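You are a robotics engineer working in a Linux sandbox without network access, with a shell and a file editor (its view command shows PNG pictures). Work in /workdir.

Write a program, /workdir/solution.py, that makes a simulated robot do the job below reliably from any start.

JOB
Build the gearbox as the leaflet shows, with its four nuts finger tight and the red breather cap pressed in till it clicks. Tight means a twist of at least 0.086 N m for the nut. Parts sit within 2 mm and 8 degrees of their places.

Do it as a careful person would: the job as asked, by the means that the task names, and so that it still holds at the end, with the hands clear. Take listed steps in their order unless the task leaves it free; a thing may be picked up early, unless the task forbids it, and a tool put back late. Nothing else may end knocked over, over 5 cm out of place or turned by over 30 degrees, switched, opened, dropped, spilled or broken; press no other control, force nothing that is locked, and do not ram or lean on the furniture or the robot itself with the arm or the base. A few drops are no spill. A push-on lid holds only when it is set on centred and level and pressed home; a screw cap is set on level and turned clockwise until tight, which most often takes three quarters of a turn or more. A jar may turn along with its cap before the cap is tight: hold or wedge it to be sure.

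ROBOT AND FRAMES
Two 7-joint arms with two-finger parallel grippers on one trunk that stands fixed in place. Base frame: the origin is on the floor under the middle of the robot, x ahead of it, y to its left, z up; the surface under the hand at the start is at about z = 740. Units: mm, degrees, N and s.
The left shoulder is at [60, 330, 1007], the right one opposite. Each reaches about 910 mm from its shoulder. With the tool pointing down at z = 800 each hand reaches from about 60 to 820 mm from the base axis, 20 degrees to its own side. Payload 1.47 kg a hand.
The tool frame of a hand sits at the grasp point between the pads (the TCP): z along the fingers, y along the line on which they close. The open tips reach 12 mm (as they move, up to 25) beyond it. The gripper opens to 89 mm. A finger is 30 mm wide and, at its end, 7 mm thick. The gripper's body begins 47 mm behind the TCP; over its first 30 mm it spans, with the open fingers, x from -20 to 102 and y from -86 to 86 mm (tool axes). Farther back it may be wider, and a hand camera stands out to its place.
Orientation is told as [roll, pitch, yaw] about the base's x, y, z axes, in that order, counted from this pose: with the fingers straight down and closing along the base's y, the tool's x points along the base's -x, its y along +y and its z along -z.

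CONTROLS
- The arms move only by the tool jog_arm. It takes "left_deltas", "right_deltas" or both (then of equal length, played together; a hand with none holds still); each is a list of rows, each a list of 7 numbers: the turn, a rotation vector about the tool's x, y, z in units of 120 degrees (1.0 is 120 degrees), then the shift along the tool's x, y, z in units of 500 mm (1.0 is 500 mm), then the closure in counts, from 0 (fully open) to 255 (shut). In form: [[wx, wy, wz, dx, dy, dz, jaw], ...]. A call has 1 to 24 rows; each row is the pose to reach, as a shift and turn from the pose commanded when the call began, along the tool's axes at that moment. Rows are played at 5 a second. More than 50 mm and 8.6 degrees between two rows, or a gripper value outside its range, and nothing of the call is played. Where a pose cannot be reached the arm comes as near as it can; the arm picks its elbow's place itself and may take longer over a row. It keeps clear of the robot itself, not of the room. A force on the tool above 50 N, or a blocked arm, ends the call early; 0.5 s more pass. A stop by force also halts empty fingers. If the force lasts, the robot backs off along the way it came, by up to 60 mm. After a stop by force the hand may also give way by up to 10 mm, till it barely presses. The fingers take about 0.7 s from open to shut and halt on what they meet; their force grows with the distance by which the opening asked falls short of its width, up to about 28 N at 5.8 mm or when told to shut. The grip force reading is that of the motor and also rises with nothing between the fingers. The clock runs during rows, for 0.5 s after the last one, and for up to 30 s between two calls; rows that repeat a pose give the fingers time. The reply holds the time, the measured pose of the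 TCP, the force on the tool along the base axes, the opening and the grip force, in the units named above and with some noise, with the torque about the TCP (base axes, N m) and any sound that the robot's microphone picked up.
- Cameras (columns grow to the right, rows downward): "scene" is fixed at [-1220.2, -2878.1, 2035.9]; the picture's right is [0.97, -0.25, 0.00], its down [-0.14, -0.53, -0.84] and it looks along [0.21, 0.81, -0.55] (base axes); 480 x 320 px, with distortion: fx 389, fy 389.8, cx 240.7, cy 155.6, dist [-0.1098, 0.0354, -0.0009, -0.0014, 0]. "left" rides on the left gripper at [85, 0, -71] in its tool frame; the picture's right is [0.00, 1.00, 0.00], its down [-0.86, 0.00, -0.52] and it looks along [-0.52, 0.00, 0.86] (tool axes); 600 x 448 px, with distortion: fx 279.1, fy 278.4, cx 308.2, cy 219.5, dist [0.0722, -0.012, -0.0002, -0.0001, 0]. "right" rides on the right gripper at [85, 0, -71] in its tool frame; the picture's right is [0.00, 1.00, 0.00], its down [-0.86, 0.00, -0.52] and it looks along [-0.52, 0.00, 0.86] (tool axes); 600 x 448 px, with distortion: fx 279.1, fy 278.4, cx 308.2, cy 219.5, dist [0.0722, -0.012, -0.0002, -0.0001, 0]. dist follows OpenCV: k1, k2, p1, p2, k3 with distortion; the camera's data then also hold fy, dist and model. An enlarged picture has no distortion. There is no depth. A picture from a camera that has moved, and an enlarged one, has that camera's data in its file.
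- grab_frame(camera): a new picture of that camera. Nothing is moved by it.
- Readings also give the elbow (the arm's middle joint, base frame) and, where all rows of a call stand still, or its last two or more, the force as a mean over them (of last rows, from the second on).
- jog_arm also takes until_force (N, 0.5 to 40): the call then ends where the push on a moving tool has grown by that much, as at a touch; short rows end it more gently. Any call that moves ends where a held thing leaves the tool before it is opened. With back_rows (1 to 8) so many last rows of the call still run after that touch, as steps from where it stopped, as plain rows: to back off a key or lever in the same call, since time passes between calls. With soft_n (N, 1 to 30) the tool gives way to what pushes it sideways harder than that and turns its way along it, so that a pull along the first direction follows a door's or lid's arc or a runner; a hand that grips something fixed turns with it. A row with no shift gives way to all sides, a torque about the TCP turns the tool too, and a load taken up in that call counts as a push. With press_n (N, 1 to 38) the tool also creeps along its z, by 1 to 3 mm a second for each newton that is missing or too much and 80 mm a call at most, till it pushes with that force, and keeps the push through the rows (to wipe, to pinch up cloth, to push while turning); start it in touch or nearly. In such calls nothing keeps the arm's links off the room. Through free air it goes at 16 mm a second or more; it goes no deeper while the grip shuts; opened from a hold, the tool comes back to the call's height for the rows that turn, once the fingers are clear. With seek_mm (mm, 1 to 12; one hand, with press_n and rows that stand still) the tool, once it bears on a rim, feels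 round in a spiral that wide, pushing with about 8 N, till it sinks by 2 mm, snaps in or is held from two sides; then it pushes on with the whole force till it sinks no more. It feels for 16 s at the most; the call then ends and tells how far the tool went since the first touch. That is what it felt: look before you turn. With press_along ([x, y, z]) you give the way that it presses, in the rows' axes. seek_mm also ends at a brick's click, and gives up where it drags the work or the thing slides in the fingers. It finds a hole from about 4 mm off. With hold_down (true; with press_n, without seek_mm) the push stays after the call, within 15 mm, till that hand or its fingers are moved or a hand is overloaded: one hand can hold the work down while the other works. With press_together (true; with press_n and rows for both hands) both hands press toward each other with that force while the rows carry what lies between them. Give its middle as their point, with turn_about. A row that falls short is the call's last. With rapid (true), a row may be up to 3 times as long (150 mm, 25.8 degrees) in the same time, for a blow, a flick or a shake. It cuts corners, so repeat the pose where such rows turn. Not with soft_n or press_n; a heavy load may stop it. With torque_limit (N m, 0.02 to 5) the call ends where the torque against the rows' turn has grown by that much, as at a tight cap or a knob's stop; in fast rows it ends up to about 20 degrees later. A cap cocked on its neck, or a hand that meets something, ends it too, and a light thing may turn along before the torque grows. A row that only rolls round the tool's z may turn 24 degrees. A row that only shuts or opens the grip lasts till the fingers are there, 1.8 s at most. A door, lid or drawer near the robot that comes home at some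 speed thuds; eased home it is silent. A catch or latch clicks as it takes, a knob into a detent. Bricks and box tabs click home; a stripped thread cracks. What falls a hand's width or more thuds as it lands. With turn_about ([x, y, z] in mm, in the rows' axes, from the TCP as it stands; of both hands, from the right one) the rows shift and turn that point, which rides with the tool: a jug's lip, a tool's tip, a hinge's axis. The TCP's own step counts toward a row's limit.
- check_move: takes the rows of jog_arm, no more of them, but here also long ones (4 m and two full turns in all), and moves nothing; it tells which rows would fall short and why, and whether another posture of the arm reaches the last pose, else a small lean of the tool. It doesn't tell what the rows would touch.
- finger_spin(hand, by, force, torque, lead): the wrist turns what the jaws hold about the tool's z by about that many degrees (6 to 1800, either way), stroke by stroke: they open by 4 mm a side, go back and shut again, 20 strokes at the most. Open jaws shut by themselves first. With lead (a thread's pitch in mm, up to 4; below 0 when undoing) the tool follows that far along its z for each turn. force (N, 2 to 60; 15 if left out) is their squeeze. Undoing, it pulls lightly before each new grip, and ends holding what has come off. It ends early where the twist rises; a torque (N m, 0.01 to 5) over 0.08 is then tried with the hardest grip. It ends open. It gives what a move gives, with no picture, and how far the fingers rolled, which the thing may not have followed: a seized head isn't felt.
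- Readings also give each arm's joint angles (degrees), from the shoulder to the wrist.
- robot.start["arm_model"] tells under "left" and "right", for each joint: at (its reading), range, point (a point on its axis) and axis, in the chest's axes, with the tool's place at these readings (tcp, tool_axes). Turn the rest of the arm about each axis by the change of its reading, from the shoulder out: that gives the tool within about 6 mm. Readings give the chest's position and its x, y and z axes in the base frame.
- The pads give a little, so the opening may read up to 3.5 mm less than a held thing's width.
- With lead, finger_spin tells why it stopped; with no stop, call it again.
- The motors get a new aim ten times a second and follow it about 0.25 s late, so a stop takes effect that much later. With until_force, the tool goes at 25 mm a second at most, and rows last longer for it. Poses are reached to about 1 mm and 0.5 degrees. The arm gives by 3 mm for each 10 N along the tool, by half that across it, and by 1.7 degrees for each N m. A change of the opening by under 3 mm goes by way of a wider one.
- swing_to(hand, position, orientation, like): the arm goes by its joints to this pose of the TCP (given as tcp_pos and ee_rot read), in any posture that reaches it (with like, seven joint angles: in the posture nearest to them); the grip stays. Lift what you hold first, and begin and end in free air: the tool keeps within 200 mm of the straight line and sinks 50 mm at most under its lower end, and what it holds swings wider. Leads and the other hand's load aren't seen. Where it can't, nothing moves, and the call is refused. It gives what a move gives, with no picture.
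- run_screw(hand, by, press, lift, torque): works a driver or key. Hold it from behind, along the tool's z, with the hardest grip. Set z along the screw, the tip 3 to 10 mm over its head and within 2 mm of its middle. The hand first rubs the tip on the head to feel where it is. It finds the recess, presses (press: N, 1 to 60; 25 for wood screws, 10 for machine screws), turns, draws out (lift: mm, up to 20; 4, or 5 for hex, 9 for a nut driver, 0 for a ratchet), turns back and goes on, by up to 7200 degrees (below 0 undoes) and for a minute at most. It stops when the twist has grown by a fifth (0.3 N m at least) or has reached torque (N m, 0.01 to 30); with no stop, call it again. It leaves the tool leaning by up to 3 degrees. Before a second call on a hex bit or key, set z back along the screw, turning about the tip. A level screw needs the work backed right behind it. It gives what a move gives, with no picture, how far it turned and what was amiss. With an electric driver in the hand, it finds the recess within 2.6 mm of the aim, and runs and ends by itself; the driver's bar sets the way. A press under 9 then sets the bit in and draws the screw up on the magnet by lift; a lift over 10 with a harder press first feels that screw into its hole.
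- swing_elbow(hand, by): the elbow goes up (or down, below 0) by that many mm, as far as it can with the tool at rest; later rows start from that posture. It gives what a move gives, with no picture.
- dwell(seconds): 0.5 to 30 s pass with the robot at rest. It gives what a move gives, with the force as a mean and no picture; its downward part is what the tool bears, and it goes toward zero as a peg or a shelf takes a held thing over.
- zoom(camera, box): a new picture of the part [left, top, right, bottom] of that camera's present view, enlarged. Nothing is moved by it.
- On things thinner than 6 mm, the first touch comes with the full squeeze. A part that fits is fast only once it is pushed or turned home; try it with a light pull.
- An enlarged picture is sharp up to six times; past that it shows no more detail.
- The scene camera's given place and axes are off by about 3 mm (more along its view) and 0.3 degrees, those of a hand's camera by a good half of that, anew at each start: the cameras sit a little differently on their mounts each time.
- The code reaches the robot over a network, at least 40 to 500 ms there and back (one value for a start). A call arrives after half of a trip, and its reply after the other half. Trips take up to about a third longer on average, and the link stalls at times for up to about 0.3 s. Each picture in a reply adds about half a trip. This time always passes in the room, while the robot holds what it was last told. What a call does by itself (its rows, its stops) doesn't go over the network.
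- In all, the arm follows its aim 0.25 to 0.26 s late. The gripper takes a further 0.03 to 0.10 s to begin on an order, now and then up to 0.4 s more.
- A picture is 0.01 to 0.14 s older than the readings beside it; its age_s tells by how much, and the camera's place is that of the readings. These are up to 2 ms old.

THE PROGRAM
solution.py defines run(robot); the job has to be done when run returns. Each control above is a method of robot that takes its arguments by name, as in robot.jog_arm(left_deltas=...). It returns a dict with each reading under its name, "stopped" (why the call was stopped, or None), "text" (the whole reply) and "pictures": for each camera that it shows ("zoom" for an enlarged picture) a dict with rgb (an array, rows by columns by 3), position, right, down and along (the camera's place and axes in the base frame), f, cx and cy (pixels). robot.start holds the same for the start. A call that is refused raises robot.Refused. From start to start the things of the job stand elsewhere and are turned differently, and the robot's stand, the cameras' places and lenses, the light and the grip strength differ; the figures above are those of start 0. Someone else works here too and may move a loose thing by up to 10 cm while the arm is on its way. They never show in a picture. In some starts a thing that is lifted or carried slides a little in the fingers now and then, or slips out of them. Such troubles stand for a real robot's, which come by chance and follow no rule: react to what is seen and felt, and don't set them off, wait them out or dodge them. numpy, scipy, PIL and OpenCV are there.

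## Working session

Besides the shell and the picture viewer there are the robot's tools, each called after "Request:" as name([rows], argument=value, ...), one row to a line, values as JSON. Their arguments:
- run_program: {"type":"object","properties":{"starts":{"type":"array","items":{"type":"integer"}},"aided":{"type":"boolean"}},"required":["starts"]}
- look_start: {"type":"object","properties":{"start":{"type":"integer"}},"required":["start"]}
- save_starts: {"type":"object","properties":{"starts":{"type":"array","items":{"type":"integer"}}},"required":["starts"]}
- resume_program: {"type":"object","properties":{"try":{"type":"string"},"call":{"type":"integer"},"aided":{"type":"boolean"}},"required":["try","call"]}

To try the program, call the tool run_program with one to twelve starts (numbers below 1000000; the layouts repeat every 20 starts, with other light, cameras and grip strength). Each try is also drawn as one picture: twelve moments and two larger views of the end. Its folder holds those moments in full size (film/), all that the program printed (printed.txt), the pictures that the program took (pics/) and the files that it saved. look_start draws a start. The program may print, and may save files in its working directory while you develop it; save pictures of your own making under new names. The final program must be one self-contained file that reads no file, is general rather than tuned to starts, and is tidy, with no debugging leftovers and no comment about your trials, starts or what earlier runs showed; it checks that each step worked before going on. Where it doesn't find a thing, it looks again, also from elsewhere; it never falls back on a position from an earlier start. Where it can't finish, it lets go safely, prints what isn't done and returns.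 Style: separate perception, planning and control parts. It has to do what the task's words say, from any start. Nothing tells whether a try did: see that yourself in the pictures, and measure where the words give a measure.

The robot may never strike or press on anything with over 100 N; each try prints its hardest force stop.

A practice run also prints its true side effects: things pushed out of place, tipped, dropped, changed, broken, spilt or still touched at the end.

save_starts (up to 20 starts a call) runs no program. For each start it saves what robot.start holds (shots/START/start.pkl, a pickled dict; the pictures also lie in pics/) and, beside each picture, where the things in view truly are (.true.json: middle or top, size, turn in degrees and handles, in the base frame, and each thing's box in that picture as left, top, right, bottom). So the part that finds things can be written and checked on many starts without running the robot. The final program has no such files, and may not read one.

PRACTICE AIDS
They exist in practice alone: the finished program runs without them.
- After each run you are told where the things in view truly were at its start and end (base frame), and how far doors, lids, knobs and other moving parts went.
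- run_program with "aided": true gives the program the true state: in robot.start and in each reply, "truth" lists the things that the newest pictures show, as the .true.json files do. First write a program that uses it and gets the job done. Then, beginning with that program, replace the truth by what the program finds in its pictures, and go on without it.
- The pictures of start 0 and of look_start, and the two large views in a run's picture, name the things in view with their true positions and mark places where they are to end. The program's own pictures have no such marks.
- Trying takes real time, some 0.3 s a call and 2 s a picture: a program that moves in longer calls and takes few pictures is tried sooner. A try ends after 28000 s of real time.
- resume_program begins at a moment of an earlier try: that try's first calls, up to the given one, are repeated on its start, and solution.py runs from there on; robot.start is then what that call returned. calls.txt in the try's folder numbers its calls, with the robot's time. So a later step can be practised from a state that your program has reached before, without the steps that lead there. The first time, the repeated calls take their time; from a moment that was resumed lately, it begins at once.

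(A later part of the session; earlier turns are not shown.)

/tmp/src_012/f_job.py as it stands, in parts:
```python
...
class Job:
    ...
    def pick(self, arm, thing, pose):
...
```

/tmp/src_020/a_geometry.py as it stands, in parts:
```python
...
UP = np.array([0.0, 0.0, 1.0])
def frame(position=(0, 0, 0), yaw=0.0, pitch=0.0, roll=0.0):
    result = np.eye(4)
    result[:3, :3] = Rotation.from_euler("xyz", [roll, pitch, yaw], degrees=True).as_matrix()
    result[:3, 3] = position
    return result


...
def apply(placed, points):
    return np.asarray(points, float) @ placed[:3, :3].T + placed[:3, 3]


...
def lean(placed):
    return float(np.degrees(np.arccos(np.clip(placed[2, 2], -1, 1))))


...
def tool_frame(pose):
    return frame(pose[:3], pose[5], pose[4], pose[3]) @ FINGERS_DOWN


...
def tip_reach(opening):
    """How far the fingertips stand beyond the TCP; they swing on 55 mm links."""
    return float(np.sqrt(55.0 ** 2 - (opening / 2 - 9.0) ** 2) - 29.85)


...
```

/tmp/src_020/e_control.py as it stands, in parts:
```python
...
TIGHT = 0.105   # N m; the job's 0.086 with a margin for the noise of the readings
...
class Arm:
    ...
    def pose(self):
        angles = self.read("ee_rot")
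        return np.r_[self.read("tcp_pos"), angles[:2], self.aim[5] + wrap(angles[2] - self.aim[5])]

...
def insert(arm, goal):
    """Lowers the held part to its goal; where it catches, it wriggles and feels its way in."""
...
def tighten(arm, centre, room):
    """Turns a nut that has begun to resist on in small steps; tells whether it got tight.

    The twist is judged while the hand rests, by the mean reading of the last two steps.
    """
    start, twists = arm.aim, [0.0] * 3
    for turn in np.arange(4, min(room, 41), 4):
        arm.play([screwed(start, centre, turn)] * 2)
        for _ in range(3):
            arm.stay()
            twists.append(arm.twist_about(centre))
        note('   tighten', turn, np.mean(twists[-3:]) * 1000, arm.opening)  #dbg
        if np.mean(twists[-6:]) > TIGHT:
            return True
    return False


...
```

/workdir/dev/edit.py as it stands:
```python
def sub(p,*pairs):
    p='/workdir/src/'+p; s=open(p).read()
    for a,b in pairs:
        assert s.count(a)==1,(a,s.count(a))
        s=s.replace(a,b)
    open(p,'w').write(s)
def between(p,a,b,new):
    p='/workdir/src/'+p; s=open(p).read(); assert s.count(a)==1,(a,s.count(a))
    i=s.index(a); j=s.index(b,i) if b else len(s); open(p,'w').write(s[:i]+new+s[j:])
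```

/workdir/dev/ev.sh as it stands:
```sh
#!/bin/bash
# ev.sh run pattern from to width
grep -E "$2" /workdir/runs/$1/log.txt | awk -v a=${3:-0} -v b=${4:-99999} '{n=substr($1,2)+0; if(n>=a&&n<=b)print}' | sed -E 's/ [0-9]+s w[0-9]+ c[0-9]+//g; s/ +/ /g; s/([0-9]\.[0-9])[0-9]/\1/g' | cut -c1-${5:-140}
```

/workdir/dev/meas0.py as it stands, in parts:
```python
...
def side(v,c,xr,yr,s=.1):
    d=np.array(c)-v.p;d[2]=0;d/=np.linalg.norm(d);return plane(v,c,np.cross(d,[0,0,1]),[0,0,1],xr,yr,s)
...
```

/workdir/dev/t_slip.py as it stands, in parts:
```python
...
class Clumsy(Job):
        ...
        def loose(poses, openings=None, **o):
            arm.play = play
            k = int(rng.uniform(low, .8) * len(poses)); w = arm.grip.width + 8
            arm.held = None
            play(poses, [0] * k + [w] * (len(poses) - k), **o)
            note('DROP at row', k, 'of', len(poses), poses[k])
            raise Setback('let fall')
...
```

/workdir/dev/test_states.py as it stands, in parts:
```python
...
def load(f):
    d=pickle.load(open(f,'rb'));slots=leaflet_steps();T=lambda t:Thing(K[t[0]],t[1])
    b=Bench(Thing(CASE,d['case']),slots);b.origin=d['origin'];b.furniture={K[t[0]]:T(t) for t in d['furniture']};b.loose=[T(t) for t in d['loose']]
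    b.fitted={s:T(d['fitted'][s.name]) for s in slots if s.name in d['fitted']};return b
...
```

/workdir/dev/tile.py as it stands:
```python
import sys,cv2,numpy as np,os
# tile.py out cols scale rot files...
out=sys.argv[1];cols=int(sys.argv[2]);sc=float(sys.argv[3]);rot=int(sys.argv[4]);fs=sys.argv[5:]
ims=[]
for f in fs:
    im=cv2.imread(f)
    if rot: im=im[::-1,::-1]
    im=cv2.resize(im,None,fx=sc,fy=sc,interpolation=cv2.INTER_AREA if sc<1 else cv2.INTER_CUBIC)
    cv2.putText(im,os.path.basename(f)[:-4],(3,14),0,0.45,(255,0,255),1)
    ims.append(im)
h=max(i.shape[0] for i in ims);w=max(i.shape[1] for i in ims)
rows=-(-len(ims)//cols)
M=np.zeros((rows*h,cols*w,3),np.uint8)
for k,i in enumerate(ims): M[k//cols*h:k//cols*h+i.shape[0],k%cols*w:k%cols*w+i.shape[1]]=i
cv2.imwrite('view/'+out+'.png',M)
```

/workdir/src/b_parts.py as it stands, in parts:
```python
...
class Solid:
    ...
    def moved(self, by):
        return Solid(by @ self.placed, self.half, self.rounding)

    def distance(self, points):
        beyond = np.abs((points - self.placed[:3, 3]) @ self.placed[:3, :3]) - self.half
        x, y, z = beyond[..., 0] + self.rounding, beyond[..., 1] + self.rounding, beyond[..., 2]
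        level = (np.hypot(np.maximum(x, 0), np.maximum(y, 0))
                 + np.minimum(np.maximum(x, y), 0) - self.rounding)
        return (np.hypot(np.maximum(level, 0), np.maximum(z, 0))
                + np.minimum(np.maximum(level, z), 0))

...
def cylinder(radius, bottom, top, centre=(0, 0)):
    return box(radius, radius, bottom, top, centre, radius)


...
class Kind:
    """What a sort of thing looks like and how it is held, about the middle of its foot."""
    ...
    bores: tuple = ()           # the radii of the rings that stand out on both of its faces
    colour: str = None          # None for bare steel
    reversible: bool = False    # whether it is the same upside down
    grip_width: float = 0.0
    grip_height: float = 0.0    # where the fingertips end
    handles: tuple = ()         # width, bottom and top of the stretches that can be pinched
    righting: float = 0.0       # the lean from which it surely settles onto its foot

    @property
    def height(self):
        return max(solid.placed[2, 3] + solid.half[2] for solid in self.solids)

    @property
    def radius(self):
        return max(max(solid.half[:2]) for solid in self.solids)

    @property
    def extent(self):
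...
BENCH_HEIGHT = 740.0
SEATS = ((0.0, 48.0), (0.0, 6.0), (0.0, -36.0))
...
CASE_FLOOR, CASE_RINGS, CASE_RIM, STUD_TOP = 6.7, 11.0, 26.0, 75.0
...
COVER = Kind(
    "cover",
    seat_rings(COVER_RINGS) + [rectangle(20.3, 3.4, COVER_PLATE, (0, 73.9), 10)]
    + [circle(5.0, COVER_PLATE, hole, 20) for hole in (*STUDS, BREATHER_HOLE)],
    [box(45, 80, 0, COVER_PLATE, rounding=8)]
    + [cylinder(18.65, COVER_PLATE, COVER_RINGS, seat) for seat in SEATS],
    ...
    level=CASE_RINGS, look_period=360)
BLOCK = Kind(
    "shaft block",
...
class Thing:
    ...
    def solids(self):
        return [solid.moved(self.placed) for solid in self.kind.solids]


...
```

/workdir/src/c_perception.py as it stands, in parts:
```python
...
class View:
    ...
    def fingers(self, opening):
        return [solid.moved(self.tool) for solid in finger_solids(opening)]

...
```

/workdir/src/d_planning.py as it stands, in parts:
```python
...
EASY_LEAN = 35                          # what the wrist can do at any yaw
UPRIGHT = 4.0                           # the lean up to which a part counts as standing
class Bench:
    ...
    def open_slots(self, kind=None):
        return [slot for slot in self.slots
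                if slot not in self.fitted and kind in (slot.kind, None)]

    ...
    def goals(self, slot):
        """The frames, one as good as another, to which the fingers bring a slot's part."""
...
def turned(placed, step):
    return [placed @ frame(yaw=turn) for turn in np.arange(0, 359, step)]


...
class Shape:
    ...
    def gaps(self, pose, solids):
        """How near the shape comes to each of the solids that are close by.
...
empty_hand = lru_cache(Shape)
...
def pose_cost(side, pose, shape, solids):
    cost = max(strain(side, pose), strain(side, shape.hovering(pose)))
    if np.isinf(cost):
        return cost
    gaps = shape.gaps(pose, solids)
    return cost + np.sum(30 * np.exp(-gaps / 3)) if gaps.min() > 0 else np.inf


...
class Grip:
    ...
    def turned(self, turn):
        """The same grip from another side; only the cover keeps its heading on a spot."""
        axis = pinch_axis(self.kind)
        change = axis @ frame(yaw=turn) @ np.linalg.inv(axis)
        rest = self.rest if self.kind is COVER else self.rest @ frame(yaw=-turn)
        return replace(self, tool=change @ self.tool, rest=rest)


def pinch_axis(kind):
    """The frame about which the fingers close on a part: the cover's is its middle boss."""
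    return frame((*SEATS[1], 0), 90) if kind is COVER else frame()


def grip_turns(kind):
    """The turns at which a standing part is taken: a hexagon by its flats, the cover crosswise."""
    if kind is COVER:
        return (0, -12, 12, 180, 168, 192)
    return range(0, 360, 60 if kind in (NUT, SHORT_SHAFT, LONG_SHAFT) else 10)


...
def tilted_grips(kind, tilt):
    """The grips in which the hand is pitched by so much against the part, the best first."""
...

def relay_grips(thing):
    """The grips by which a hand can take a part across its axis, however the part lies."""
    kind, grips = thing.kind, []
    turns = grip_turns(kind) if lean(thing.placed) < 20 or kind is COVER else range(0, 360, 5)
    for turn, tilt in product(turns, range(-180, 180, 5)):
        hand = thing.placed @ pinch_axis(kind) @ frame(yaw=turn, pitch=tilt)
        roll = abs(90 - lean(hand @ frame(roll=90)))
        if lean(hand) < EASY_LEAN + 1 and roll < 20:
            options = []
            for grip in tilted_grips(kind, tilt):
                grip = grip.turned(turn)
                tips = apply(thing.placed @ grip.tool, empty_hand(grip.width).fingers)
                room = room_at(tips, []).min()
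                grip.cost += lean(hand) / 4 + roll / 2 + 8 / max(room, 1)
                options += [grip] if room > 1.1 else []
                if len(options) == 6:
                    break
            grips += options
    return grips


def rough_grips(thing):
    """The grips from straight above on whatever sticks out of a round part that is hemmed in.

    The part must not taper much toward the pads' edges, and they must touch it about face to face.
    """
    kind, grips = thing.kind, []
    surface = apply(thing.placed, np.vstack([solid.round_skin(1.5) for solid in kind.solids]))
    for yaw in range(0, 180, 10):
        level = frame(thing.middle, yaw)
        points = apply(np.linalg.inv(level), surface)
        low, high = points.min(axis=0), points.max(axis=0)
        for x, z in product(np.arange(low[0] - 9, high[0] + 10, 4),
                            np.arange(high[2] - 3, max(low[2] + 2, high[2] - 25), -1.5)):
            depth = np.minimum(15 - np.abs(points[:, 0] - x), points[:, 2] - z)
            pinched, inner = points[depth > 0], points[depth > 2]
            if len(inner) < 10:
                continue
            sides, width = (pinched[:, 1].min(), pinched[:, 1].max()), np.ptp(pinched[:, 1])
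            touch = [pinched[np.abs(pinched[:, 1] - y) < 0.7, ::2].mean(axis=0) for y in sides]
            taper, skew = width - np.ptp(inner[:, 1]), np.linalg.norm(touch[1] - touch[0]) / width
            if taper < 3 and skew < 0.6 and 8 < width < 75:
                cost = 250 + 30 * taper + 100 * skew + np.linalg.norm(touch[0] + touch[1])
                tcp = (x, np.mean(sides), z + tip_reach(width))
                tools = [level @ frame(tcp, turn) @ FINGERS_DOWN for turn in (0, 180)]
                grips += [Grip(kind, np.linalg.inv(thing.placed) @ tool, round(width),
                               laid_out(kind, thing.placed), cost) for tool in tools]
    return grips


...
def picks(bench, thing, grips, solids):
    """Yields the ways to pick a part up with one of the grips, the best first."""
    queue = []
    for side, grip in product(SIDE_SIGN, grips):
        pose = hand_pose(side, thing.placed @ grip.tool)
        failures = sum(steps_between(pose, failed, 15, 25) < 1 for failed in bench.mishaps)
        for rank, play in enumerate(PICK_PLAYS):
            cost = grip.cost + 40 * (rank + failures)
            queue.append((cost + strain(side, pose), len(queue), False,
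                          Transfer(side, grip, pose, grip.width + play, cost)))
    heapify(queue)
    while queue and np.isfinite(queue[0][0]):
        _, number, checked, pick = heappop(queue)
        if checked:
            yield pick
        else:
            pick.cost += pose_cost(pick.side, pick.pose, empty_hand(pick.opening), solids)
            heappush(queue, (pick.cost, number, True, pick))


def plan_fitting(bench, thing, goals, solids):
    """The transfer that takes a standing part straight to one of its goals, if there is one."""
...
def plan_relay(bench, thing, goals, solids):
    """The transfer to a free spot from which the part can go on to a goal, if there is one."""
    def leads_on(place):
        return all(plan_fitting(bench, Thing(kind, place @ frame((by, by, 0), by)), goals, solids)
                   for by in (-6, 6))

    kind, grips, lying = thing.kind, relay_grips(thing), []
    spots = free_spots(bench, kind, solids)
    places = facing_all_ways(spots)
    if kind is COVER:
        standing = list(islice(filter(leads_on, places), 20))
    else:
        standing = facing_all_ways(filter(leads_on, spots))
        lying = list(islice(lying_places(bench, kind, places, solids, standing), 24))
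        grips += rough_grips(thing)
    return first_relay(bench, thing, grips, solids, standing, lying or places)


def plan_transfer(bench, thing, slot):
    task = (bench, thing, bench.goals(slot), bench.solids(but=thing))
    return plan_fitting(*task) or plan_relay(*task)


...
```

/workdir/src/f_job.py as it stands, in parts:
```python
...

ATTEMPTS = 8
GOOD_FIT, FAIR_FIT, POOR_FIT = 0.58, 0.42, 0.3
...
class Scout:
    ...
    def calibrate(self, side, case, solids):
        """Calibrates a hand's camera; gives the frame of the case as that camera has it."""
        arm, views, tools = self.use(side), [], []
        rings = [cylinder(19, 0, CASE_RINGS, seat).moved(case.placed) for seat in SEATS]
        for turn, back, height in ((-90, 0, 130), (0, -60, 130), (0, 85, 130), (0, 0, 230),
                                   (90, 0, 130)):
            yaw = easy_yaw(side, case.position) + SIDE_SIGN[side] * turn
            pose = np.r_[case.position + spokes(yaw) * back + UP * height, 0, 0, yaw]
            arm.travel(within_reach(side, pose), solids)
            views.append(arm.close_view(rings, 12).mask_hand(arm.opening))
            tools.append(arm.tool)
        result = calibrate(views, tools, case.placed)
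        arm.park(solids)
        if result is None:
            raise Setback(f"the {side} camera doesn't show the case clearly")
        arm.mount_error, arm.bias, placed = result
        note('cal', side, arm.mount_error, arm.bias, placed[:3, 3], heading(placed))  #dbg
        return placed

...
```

```bash
cd /workdir && cat > dev/nuts.py <<'EOF'
import glob,re,sys,numpy as np
num=lambda s:[float(x) for x in re.findall(r'-?\d+\.?\d*',s)]
for f in sorted(sum((glob.glob(f'/workdir/runs/{a}_*/log.txt') for a in sys.argv[1:]),[])):
    out=[];tw=[];g=0
    for l in open(f):
        t=l.split('] ',1)[-1].strip()
        if t.startswith('gripped nut'): g=num(t)[1]
        if t.startswith('carry'): y0=num(t)[5]
        if t.startswith('move'): y=num(t)[5]
        if t.startswith('tighten'): tw.append(round(num(t)[1]))
        if t.startswith('verify nut'): out.append(f'{(y0-y-num(t)[-2]+10)%60-10:5.1f}/{len(tw):2d}/{tw[-1]}');tw=[]
    print(f[-19:-8],g,*out)
EOF
python3 dev/nuts.py 016 020
```

```text
016_start41 27.9  24.3/ 6/145  21.6/ 3/149  22.3/ 4/130  21.8/ 4/107
016_start42 27.6  22.1/ 4/170  19.3/ 5/162  21.1/ 4/142  19.8/ 3/110
016_start43 28.2  25.5/ 4/125  20.7/ 4/154  22.6/ 4/154  19.4/ 3/140
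016_start45 27.6  24.0/20/114  20.2/ 4/145  23.3/ 4/128  23.3/ 5/110
016_start46 27.9  21.0/ 4/124  18.8/ 4/132  20.8/ 4/114  21.5/ 5/116
016_start47 28.0  21.5/ 5/108  18.8/ 3/129  21.5/ 4/121  20.7/ 4/163
016_start48 0
016_start49 27.9  23.3/19/119  17.6/ 3/146  22.0/ 5/118  20.6/ 4/144
016_start50 27.6  19.2/ 3/124  18.9/ 3/108  20.6/ 3/159  18.7/ 3/120
016_start51 24.7  20.3/ 4/101  20.5/12/118  19.5/ 3/139  20.2/ 4/109
016_start52 27.8  22.8/ 4/149  19.7/ 4/112  20.1/ 3/125  19.9/ 4/119
016_start53 27.5  22.1/ 4/151  19.8/ 4/144  20.4/ 3/162  20.5/ 3/121
020_start60 27.9  20.6/ 4/106  19.0/ 4/126  23.0/ 4/127  21.3/ 3/130
020_start61 25.3  22.3/12/112  16.8/ 3/102  23.8/22/124  19.4/ 3/114
020_start62 27.7  21.3/ 3/149  16.9/ 3/148  20.7/ 4/122  19.3/ 3/152
020_start63 21.0  21.2/22/118  20.5/12/91  23.6/42/130  46.0/22/104
020_start64 28.2  24.6/ 6/124  18.8/ 4/118  20.3/ 3/118  19.6/ 3/100
020_start65 28.1  21.4/ 4/166  18.2/ 3/155  20.1/ 3/123  20.4/ 4/132
020_start66 28.3  21.7/ 5/137  17.1/ 3/120  22.9/ 6/116  21.1/ 6/122
020_start67 27.8  48.0/ 4/131  17.0/ 3/133  19.9/ 3/128  19.9/ 3/157
020_start68 27.8  22.8/ 4/109  18.8/ 4/108  21.7/ 4/142  20.6/ 3/128
020_start69 24.2  23.1/12/117  18.1/ 4/119  22.0/12/89  21.0/ 4/106
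020_start70 27.7  22.3/ 5/167  14.2/ 3/123  22.3/ 4/132  19.8/ 3/125
020_start79 27.1  22.1/ 5/118  19.6/ 4/117  20.7/ 4/150  20.3/ 4/126
```

```bash
cd /workdir && dev/ev.sh 020_start60 "SETBACK|closer|plan|gripped|track|held|put down" 125 545 165; python3 dev/tile.py out 4 0.55 0 runs/020_start60/s*_closer[01]_ballbearing.jpg
```

```text
[127] gripped ball bearing 29.6 28.2 [ 0.4 -0.9 0.6 -0. 0.2 -0.2]
[128] held [ 0.1 0.1 -0.0 0.0 0.0 0.0] 0.8 [ 0.3 0.1 -0.1 0.0 0.2 0.0] 0.8
[130] SETBACK lower output bearing the ball bearing slipped out of the fingers
[159] track gear case [-0.0 -0.2 0.2] 0.8
[211] closer ball bearing [571.9 20.4 753.9] [572.3 20.2 753.9] 14.7 fit 0.7
[211] plan ball bearing left [561.7 24.3 779.4 0. 0. 160. ] 43.0 314.0 RELAY 15>15
[214] gripped ball bearing 0.0 23.0 [ 1.8 -1.0 4.7 0. 0. 0.2 ]
[214] SETBACK lower output bearing the fingers missed the ball bearing
[244] track gear case [-0.2 0.2 -0.2 ] 0.7
[280] closer ball bearing [405.6 203.5 760.4] [410.0 203.7 761.8 ] 99.4 fit 0.4
[298] closer ball bearing [576.1 33.7 752.5] [575.6 34. 753.0] 9.9 fit 0.7
[298] plan ball bearing right [579.3 35.5 778.5 -8.7 19.1 -93.4] 42.0 85.8 RELAY 10>0
[303] gripped ball bearing 33.3 28.0 [ 1.3 -0.9 0.7 0.5 -0.0 0.5]
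[304] held [ 0.1 -0.5 0.0 0. 0.0 0.6] 0.5 [ 2.2 -0.2 -2.6 0.0 4.2 0.5] 0.5
[305] SETBACK lower output bearing the ball bearing slipped out of the fingers
[334] track gear case [-5.3 0.9 -2.5] 0.7
[378] closer ball bearing [570.1 36.6 752.9] [570.2 36.5 752.9] 10.2 fit 0.8
[378] plan ball bearing left [573.5 27.7 776.0 6.8 2.4 93.6] 42.0 75.7 RELAY 10>0
[381] gripped ball bearing 34.0 28.0 [ 1.2 0.2 0.2 -0.3 -0.1 -0.3]
[382] held [-0.9 -0.0 -0. 0. 0.0 0.0] 0.4 [ 3.5 0.1 -4.9 -0.0 3.0 -0.6 ] 0.4
[383] SETBACK lower output bearing the ball bearing slipped out of the fingers
[412] track gear case [-6.4 0.4 2.3] 0.7
[456] closer ball bearing [407.6 207.4 759.2] [415.0 190.8 755.0] 80.1 fit 0.4
[494] closer ball bearing [582.9 38.6 763.2] [574.6 38.2 760.8] 90.3 fit 0.8
[494] plan ball bearing left [574.6 34.2 796.3 0. 0. 90. ] 21.0 285.1 RELAY 90>90
[497] gripped ball bearing 9.3 27.9 [ 0.4 -0.3 0.4 0.2 -0.1 -0.1 ]
[498] held [-5.1 0.4 -0. -0.4 -0.0 -0.9] 0.5 [ -3.1 0.2 -1.0 -0.8 -11.3 -0.4 ] 0.6
[502] held [ 0. -0.0 -0. -0.1 0.0 -0.0] 0.6 [ 0.0 -0.0 0.1 -0.3 3.7 0.0] 0.6
[504] put down ball bearing [ 0.2 0.2 -0.1] 90.4 [-0.4 -0.3 0. ]
[521] closer ball bearing [423.0 -6.5 755.0] [423.5 -5.7 754.5] 89.5 fit 0.7
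[521] plan ball bearing left [408.9 -5.5 771.2 -0.3 -14.5 -0.2 ] 42.0 30.7 RELAY 89>15
[526] gripped ball bearing 29.2 27.9 [ 0.0 0.6 0.3 0.2 -0. -0.2 ]
[527] held [ 0.5 0.4 0.0 0. -0.0 -0.0] 0.9 [ 0.3 0.4 0.2 0. -0.2 -0.0] 0.9
[533] held [-0.2 0.0 0.1 0. 0.3 0.1 ] 0.9 [-0.2 0. 0.1 0. 0.3 0.0] 0.9
[535] put down ball bearing [ 0.8 0.1 -0.1] 15.0 [ 1.9 0.4 -0.4]
[538] plan ball bearing right [ 480.9 -191.2 767.8 0. 0. -107.8] 42.0 19.4 direct
[542] plan ball bearing right [ 480.7 -190.9 767.8 0. -0. -106.5] 42.0 19.4 direct
[545] gripped ball bearing 29.8 28.0 [ 0.2 0.0 0.6 0.2 0.2 -0.1]
```

View /workdir/view/out.png

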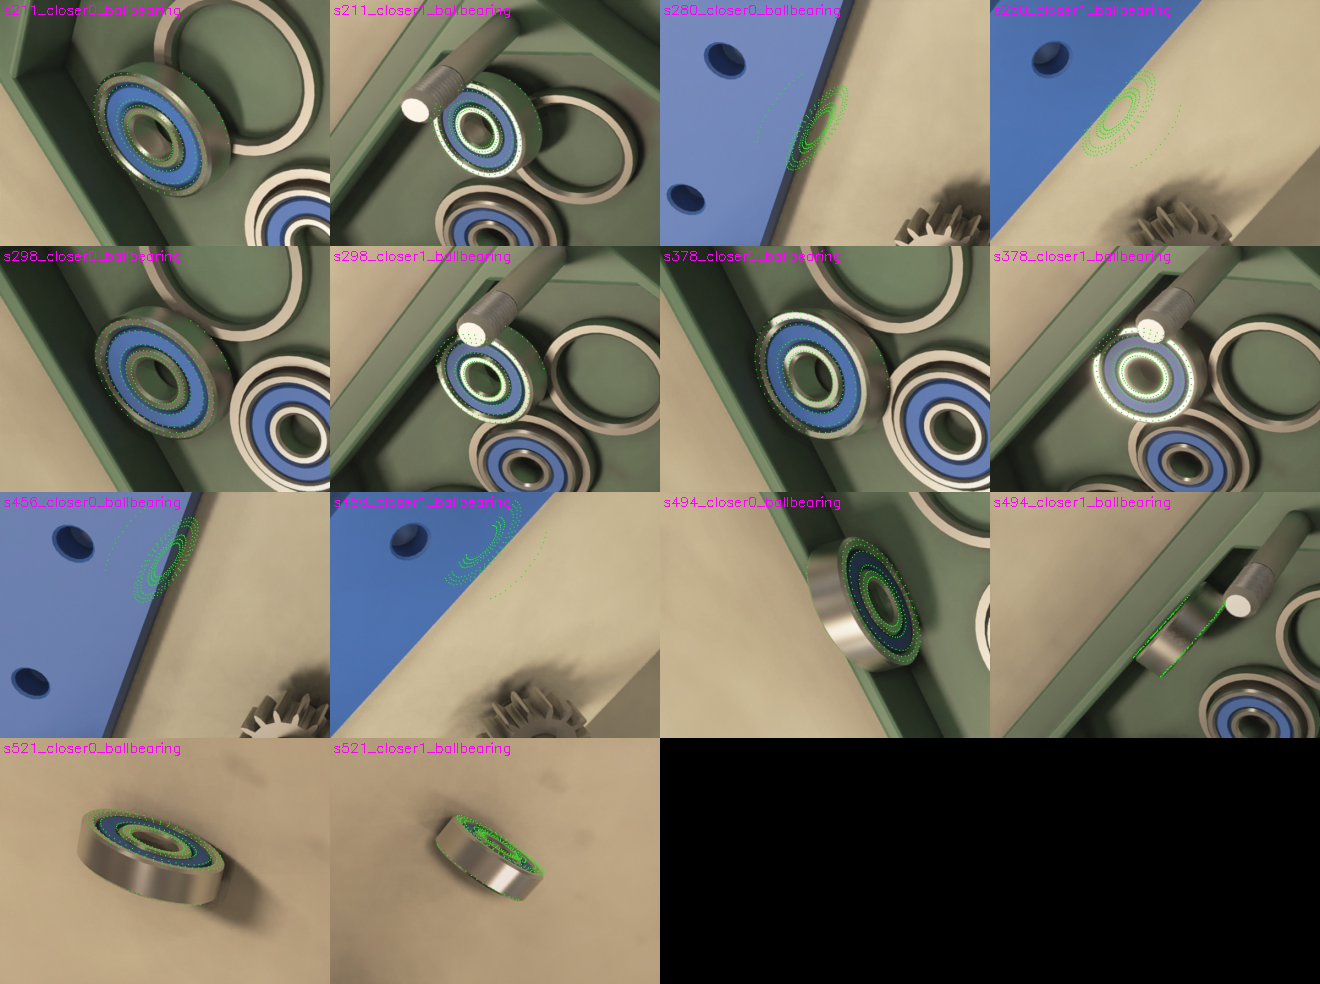

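```bash
cd /workdir && python3 - <<'EOF'
import sys; sys.path.insert(0,'dev')
from edit import *
sub('d_planning.py',('''    @property
    def cover(self):''','''    def seats(self):
        """The raised rings on the case's floor, which are only in the way of fingers."""
        return [solid.moved(self.case.placed) for solid in SEAT_SOLIDS]

    @property
    def cover(self):'''),
('''    task = (bench, thing, bench.goals(slot), bench.solids(but=thing))
    return plan_fitting(*task) or plan_relay(*task)
''','''    task, solids = (bench, thing, bench.goals(slot)), bench.solids(but=thing)
    return plan_fitting(*task, solids) or plan_relay(*task, solids + bench.seats())
'''))
sub('b_parts.py',('''BLOCK = Kind(''','''SEAT_SOLIDS = [cylinder(19, 0, CASE_RINGS, seat) for seat in SEATS]
BLOCK = Kind('''))
sub('f_job.py',("rings = [cylinder(19, 0, CASE_RINGS, seat).moved(case.placed) for seat in SEATS]","rings = [solid.moved(case.placed) for solid in SEAT_SOLIDS]"))
EOF
cat > dev/test_incase.py <<'EOF'
from test_states import *
C={}
for f in sorted(glob.glob('/workdir/runs/0[12][0-9]_start*/state_*.pkl')):
    run=f.split('/')[-2]
    if int(run[:3])<16: continue
    try: b=load(f)
    except Exception: continue
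    for i,t in enumerate(b.loose):
        q=apply(np.linalg.inv(b.case.placed),t.middle)
        if lean(t.placed)>UPRIGHT and abs(q[0])<45 and abs(q[1])<80 and q[2]<55 and (not sys.argv[1:] or sys.argv[1] in t.kind.name): C.setdefault((run,t.kind.name,*np.round(t.middle/8)),(f,i))
def one(c):
    b=load(c[0]);th=b.loose[c[1]];p=plan_transfer(b,th,b.open_slots(th.kind)[0])
    s=f"{c[0][14:-4]} {th.kind.name[:7]} {apply(np.linalg.inv(b.case.placed),th.middle).round()} lean {lean(th.placed):.0f} "
    if not p: return s+'FAIL'
    S=b.solids(th)+b.seats();g=[np.sort(empty_hand(o).gaps(p.pose,S))[:3].round(1) for o in (p.opening,p.grip.width)]
    return s+f"{p.side[0]} {p.pose[2:].round()} w{p.grip.width}+{p.opening-p.grip.width} c{p.grip.cost:.0f}/{p.cost:.0f} gaps {g[0]} {g[1]} mid {(apply(np.linalg.inv(tool_frame(p.pose)),th.middle)-UP*tip_reach(p.grip.width)).round(1)}"
with mp.Pool(2) as P:
    for l in P.imap(one,list(C.values())): print(l,flush=True)
EOF
time python3 dev/test_incase.py; dev/rp.sh 020_start60 213 214 | cut -c1-400
```

```text
018_start52/state_319 pinion  [-28.   2.  18.] lean 100 l [798.   0.   0. 170.] w13+12.0 c310/314 gaps [14.7 15.9 15.9] [14.7 16.8 16.9] mid [-16.3  24.1  14.9]
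018_start55/state_1203 small g [ 28. -41.  22.] lean 35 r [ 796.    0.    0. -140.] w22+5.0 c330/443 gaps [2.7 3.3 3.6] [3.6 4.3 5.1] mid [-8.1  0.7  8.7]
018_start55/state_523 small g [ 29. -33.  33.] lean 59 r [796.   0.   0. -50.] w34+12.0 c259/299 gaps [2.4 4.3 6.8] [-0.6  4.4  5.6] mid [11.8  1.7 -1.8]
018_start56/state_555 small g [-26. -39.  25.] lean 63 r [ 794.    0.    0. -120.] w32+12.0 c306/340 gaps [3.9 3.9 4.7] [1.7 2.8 2.8] mid [15.6  1.9  4.2]
018_start57/state_306 short s [-27.  29.  14.] lean 96 FAIL
019_start42/state_263 long sh [-28. -41.  27.] lean 75 l [789.  11.  30.  58.] w11.8+12.0 c125/232 gaps [0.3 0.9 1.6] [1.  2.  2.8] mid [-6.1  0.  -2.3]
019_start44/state_192 ball be [-26. -35.  14.] lean 14 r [ 779.    0.    0. -160.] w30+12.0 c264/306 gaps [1.9 4.5 4.5] [3.5 3.5 4. ] mid [-11.4   0.2   0.4]
019_start44/state_585 ball be [ 2.  5. 11.] lean 18 l [772.   0.   0.  90.] w31+12.0 c253/319 gaps [0.5 1.9 3. ] [-3.4 -1.5  0.9] mid [-0.4  0.  -3. ]
019_start44/state_814 ball be [-34. -36.  21.] lean 83 l [793.   0.   0. 170.] w27+12.0 c353/403 gaps [2.4 2.4 3.8] [1.6 1.6 4.5] mid [15.1 -0.2  6.4]
019_start48/state_1207 short s [-26.   3.  12.] lean 93 FAIL
019_start52/state_300 pinion  [-27.  -1.  18.] lean 99 r [ 795.    0.    0. -180.] w13+12.0 c309/314 gaps [14.  14.  14.5] [13.9 13.9 15.8] mid [-26.5  23.1  11.7]
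019_start55/state_397 small g [ 29. -37.  21.] lean 90 r [793.   0.   0. -80.] w23+12.0 c317/381 gaps [2.6 2.6 2.9] [2.  2.  2.1] mid [20.3  2.6  6.6]
019_start55/state_474 small g [ 28. -35.  23.] lean 78 r [792.   0.   0. -60.] w33+12.0 c291/373 gaps [2.  2.  2.1] [0.9 0.9 2.1] mid [12.   1.8  3.6]
019_start55/state_560 small g [ 28. -32.  22.] lean 90 r [793.   0.   0. -70.] w23+12.0 c318/381 gaps [2.7 2.7 2.9] [2.1 2.1 2.3] mid [20.3  2.6  6.6]
019_start56/state_722 small g [-33. -20.  34.] lean 154 r [797.  21. -21. -97.] w31.2+12.000000000000004 c131/200 gaps [2.  2.7 3.1] [0.7 1.3 2.2] mid [2.7 0.  0.3]
020_start60/state_211 ball be [ 22. -29.  14.] lean 15 l [781.   0.   0. 180.] w30+12.0 c282/325 gaps [1.4 4.6 5.9] [0.4 5.1 5.1] mid [12.6  0.2  2.2]
020_start60/state_298 ball be [ 26. -16.  13.] lean 10 r [779.  -9.  19. -93.] w30.0+12.0 c27/100 gaps [0.7 1.1 3.1] [-1.8  0.6  1.6] mid [-10.   0.  -1.]
020_start60/state_378 ball be [ 26. -13.  13.] lean 10 l [776.   7.   2.  94.] w30.0+12.0 c18/95 gaps [1.2 1.6 1.7] [-2.1  1.4  1.6] mid [-10.  -0.  -2.]
020_start60/state_494 ball be [ 36. -13.  21.] lean 90 l [796.   0.   0.  90.] w9+12.0 c277/285 gaps [ 5.5 16.4 20.2] [ 5.4 19.2 21.3] mid [-4.   0.1 10.5]
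213 jog_arm {'left': (22, 132), 'until_force': 4} clock: 513.4 p: [561.6, 23.9, 779.2] r: [-0.2, 0.1, 160.2] F: [-0.4, -0.6, -0.3] mF: [0.29, 0.07, 0.28] T: [0.01, 0.0, 0.01] width: 43.3 g: 0.0  left joints allow a turn about the tool's z of: [220.0, -190.0]
214 jog_arm {'left': (1, 255)} clock: 514.9 p: [563.6, 23.3, 784.2] r: [0.0, 0.0, 160.2] F: [-0.6, 0.7, 7.6] mF: [-0.47, 0.51, 5.0] T: [0.06, 0.03, -0.02] width: 0.0 g: 23.0  left joints allow a turn about the tool's z of: [220.0, -190.0]
real	9m2.302s
user	17m54.661s
sys	0m0.188s
```

```bash
cd /workdir && python3 - <<'EOF'
import sys; sys.path.insert(0,'dev')
from edit import *
sub('d_planning.py',('''            pick.cost += pose_cost(pick.side, pick.pose, empty_hand(pick.opening), solids)
''','''            pick.cost += pose_cost(pick.side, pick.pose, empty_hand(pick.opening), solids)
            if np.isfinite(pick.cost):
                shut = empty_hand(pick.grip.width).gaps(pick.pose, solids).min()
                pick.cost += 200 * max(0.5 - shut, 0)
'''))
sub('f_job.py',("ATTEMPTS = 8","ATTEMPTS = 10"))
EOF
time python3 dev/test_incase.py ball
```

```text
019_start44/state_192 ball be [-26. -35.  14.] lean 14 r [ 779.    0.    0. -160.] w30+12.0 c264/306 gaps [1.9 4.5 4.5] [3.5 3.5 4. ] mid [-11.4   0.2   0.4]
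019_start44/state_585 ball be [ 2.  5. 11.] lean 18 l [775.   0.   0. 130.] w31+12.0 c263/570 gaps [0.  0.7 1.1] [-0.4 -0.4 -0.2] mid [-0.7 -0.2  0. ]
019_start44/state_814 ball be [-34. -36.  21.] lean 83 l [793.   0.   0. 170.] w27+12.0 c353/403 gaps [2.4 2.4 3.8] [1.6 1.6 4.5] mid [15.1 -0.2  6.4]
020_start60/state_211 ball be [ 22. -29.  14.] lean 15 l [781.   0.   0. 180.] w30+12.0 c282/337 gaps [1.4 4.6 5.9] [0.4 5.1 5.1] mid [12.6  0.2  2.2]
020_start60/state_298 ball be [ 26. -16.  13.] lean 10 l [777.   0.   0. 140.] w31+2.5 c286/450 gaps [0.4 1.8 1.8] [0.6 1.2 1.6] mid [15.8  0.1 -0.4]
020_start60/state_378 ball be [ 26. -13.  13.] lean 10 l [780.   0.   0. 150.] w30+12.0 c300/482 gaps [1.3 2.1 5.5] [-0.2  4.5  4.5] mid [15.5 -0.2  2.6]
020_start60/state_494 ball be [ 36. -13.  21.] lean 90 l [796.   0.   0.  90.] w9+12.0 c277/285 gaps [ 5.5 16.4 20.2] [ 5.4 19.2 21.3] mid [-4.   0.1 10.5]
real	5m19.582s
user	10m33.858s
sys	0m0.153s
```

```bash
cd /workdir && python3 - <<'EOF'
import sys; sys.path.insert(0,'dev')
from edit import *
between('d_planning.py',"def relay_grips(thing):","def rough_grips",'''def relay_grips(thing, solids=()):
    """The grips by which a hand can take a part across its axis, however the part lies."""
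    kind, grips = thing.kind, []
    near = [solid for solid in solids if solid.distance(thing.middle) < kind.extent + 20]
    turns = grip_turns(kind) if lean(thing.placed) < 20 or kind is COVER else range(0, 360, 5)
    for turn, tilt in product(turns, range(-180, 180, 5)):
        hand = thing.placed @ pinch_axis(kind) @ frame(yaw=turn, pitch=tilt)
        roll = abs(90 - lean(hand @ frame(roll=90)))
        if lean(hand) < EASY_LEAN + 1 and roll < 20:
            options = []
            for grip in tilted_grips(kind, tilt):
                grip = grip.turned(turn)
                tips = apply(thing.placed @ grip.tool, empty_hand(grip.width).fingers)
                room = tips[:, 2].min() - BENCH_HEIGHT
                if room > 1.1 and all(solid.distance(tips).min() > 0.5 for solid in near):
                    grip.cost += lean(hand) / 4 + roll / 2 + 8 / room
                    options.append(grip)
                if len(options) == 6:
                    break
            grips += options
    return grips


''')
sub('d_planning.py',("thing.kind, relay_grips(thing), []","thing.kind, relay_grips(thing, solids), []"))
EOF
cat > /tmp/prof.py <<'EOF'
import sys;sys.path.insert(0,'/workdir/dev')
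from test_states import *
import cProfile,pstats
b=load('/workdir/runs/020_start60/state_298.pkl');th=[t for t in b.loose if lean(t.placed)>4][0]
cProfile.run('p=plan_transfer(b,th,b.open_slots(th.kind)[0])','/tmp/p')
pstats.Stats('/tmp/p').sort_stats('cumtime').print_stats('d_planning',12)
print(p.pose,p.cost,p.grip.cost,p.opening)
EOF
python3 /tmp/prof.py | cut -c1-150
```

```text
Wed Dec 23 03:11:33 2026    /tmp/p

         11079516 function calls (11072354 primitive calls) in 15.175 seconds

   Ordered by: cumulative time
   List reduced from 242 to 50 due to restriction <'d_planning'>
   List reduced from 50 to 12 due to restriction <12>

   ncalls  tottime  percall  cumtime  percall filename:lineno(function)
        1    0.001    0.001   15.178   15.178 /workdir/src/d_planning.py:542(plan_transfer)
        1    0.000    0.000   15.176   15.176 /workdir/src/d_planning.py:524(plan_relay)
       89    0.007    0.000    7.472    0.084 /workdir/src/d_planning.py:413(best_placing)
    14208    0.023    0.000    7.452    0.001 /workdir/src/d_planning.py:416(<genexpr>)
     7481    0.026    0.000    7.272    0.001 /workdir/src/d_planning.py:210(pose_cost)
     3135    2.399    0.001    6.968    0.002 /workdir/src/d_planning.py:157(gaps)
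        2    0.000    0.000    6.851    3.425 /workdir/src/d_planning.py:489(facing_all_ways)
       16    0.000    0.000    6.845    0.428 /workdir/src/d_planning.py:526(leads_on)
       48    0.002    0.000    6.845    0.143 /workdir/src/d_planning.py:527(<genexpr>)
       33    0.000    0.000    6.843    0.207 /workdir/src/d_planning.py:460(plan_fitting)
        2    0.080    0.040    4.973    2.487 /workdir/src/d_planning.py:361(relay_grips)
       25    0.002    0.000    4.245    0.170 /workdir/src/d_planning.py:508(lying_places)


[576.23  36.63 779.67   6.12 -23.15 177.83] 148.67947179094998 31.483258978848777 35.0
```

```bash
cd /workdir && sed -i 's/b=load(c\[0\]);th=b.loose\[c\[1\]\];p=/t0=time.time();b=load(c[0]);th=b.loose[c[1]];p=/; s/lean {lean(th.placed):.0f} "/lean {lean(th.placed):.0f} {time.time()-t0:.0f}s "/' dev/test_incase.py && time timeout 570 python3 dev/test_incase.py
```

```text
018_start52/state_319 pinion  [-28.   2.  18.] lean 100 11s l [798.   0.   0. 170.] w13+12.0 c310/314 gaps [14.7 15.9 15.9] [14.7 16.8 16.9] mid [-16.3  24.1  14.9]
018_start55/state_1203 small g [ 28. -41.  22.] lean 35 45s r [ 796.    0.    0. -140.] w22+5.0 c330/443 gaps [2.7 3.3 3.6] [3.6 4.3 5.1] mid [-8.1  0.7  8.7]
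018_start55/state_523 small g [ 29. -33.  33.] lean 59 21s r [ 801.    0.    0. -170.] w23+12.0 c282/305 gaps [ 2.   8.1 10.6] [ 2.1  9.2 10. ] mid [-18.   -1.1   2.7]
018_start56/state_555 small g [-26. -39.  25.] lean 63 40s r [ 794.    0.    0. -120.] w32+12.0 c306/340 gaps [3.9 3.9 4.7] [1.7 2.8 2.8] mid [15.6  1.9  4.2]
018_start57/state_306 short s [-27.  29.  14.] lean 96 19s FAIL
019_start42/state_263 long sh [-28. -41.  27.] lean 75 10s l [792.  10.  -9.  50.] w11.8+12.0 c34/70 gaps [1.7 4.6 4.7] [1.  2.8 4.4] mid [ 4.  -0.   0.5]
019_start44/state_192 ball be [-26. -35.  14.] lean 14 14s r [ 779.    4.    3. -163.] w30.0+12.0 c28/86 gaps [1.6 2.7 2.9] [2.4 3.1 4.6] mid [-10.   0.   0.]
019_start44/state_585 ball be [ 2.  5. 11.] lean 18 40s l [775.   0.   0. 130.] w31+12.0 c263/570 gaps [0.  0.7 1.1] [-0.4 -0.4 -0.2] mid [-0.7 -0.2  0. ]
019_start44/state_814 ball be [-34. -36.  21.] lean 83 228s l [793.   0.   0. 170.] w27+12.0 c353/403 gaps [2.4 2.4 3.8] [1.6 1.6 4.5] mid [15.1 -0.2  6.4]
019_start48/state_1207 short s [-26.   3.  12.] lean 93 24s FAIL
019_start52/state_300 pinion  [-27.  -1.  18.] lean 99 13s r [ 795.    0.    0. -180.] w13+12.0 c309/314 gaps [14.  14.  14.5] [13.9 13.9 15.8] mid [-26.5  23.1  11.7]
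019_start55/state_397 small g [ 29. -37.  21.] lean 90 43s r [793.   0.   0. -80.] w23+12.0 c317/381 gaps [2.6 2.6 2.9] [2.  2.  2.1] mid [20.3  2.6  6.6]
019_start55/state_474 small g [ 28. -35.  23.] lean 78 39s r [792.   0.   0. -60.] w33+12.0 c291/373 gaps [2.  2.  2.1] [0.9 0.9 2.1] mid [12.   1.8  3.6]
019_start55/state_560 small g [ 28. -32.  22.] lean 90 42s r [793.   0.   0. -70.] w23+12.0 c318/381 gaps [2.7 2.7 2.9] [2.1 2.1 2.3] mid [20.3  2.6  6.6]
019_start56/state_722 small g [-33. -20.  34.] lean 154 19s r [799.  21. -21. -97.] w31.2+12.000000000000004 c137/178 gaps [3.7 4.6 4.8] [2.5 3.4 4.8] mid [2.7 0.  3.3]
020_start60/state_211 ball be [ 22. -29.  14.] lean 15 32s l [781.   0.   0. 180.] w30+12.0 c282/337 gaps [1.4 4.6 5.9] [0.4 5.1 5.1] mid [12.6  0.2  2.2]
020_start60/state_298 ball be [ 26. -16.  13.] lean 10 12s l [780.   6. -23. 178.] w30.0+5.0 c31/149 gaps [1.1 2.3 2.9] [1.1 2.2 2.6] mid [10. -0.  0.]
020_start60/state_378 ball be [ 26. -13.  13.] lean 10 13s l [779.  -5.  -9. 163.] w30.0+12.0 c26/106 gaps [0.9 1.1 2.9] [0.9 1.  2.7] mid [10.  0.  0.]
020_start60/state_494 ball be [ 36. -13.  21.] lean 90 18s l [796.   0.   0.  90.] w9+12.0 c277/285 gaps [ 5.5 16.4 20.2] [ 5.4 19.2 21.3] mid [-4.   0.1 10.5]
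real	5m45.161s
user	11m19.634s
sys	0m0.121s
```

```bash
cd /workdir && python3 - <<'EOF'
import sys; sys.path.insert(0,'dev')
from edit import *
sub('e_control.py',("""        if np.mean(twists[-6:]) > TIGHT:
            return True
""","""        twist = np.mean(twists[-6:])
        if twist > TIGHT:
            print(f"A nut is tight at {twist:.3f} N m.")
            return True
"""))
EOF
timeout 570 python3 dev/test_plan.py | sed -E 's/ [lr][0-9]+//g'; python3 dev/build.py final && python3 dev/lint.py | grep -v shadows; cp -r src /tmp/src_021; grep -n -i -E "dbg|note\(|snap\(|trial|start [0-9]|debug|open\(|pickle" solution.py | cut -c1-140
```

```text
0 <smalldeg,w43,18,rest0>l10 <largedeg,w34,18,rest0>r11 45 s
1 <ball deg,w42,20,rest0>r31 22 s
2 8 s
3 <largedeg,w34,14,rest0>l11 32 s
4 <ball  r-15deg,w42,37,rest0>r30 27 s
5 <coverdeg,w49,12,rest0>r12 16 s
6 <nutdeg,w26,14,rest0>l43 57 s
7 <ball deg,w42,23,rest0>r31 <nutdeg,w26,21,rest0>l24 53 s
8 <coverdeg,w49,12,rest0>l10 11 s
9 7 s
10 8 s
11 7 s
12 7 s
13 7 s
14 <largedeg,w34,14,rest0>r11 27 s
15 <largedeg,w34,24,rest0>r12 29 s
16 7 s
17 <largedeg,w34,12,rest0>l12 <largedeg,w34,19,rest0>r13 <ball deg,w42,33,rest0>l31 54 s
18 <nutdeg,w26,11,rest0>l43 80 s
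19 <coverdeg,w49,12,rest0>r12 12 s
2431 lines
2431 lines
664:        def misses(trial):
665:            return np.concatenate([match.misses(pivot @ nudge(trial) @ lever) for match in matches])
725:    """Improves each frame by random trial steps of shrinking size; gives the best first."""
730:        trials = frames[:, None] @ nudge(steps)
731:        scores = score(trials.reshape(-1, 4, 4)).reshape(len(frames), -1)
732:        frames = trials[np.arange(len(frames)), scores.argmax(axis=1)]
979:    def residuals(trial):
981:            match.view.correct(trial[:6], bias)
982:        placed = case @ frame((*trial[6:8], 0), trial[8])
984:        return np.r_[soften(misses, 0.15), 0.1 * trial[:3], 0.8 * trial[3:6]]
```

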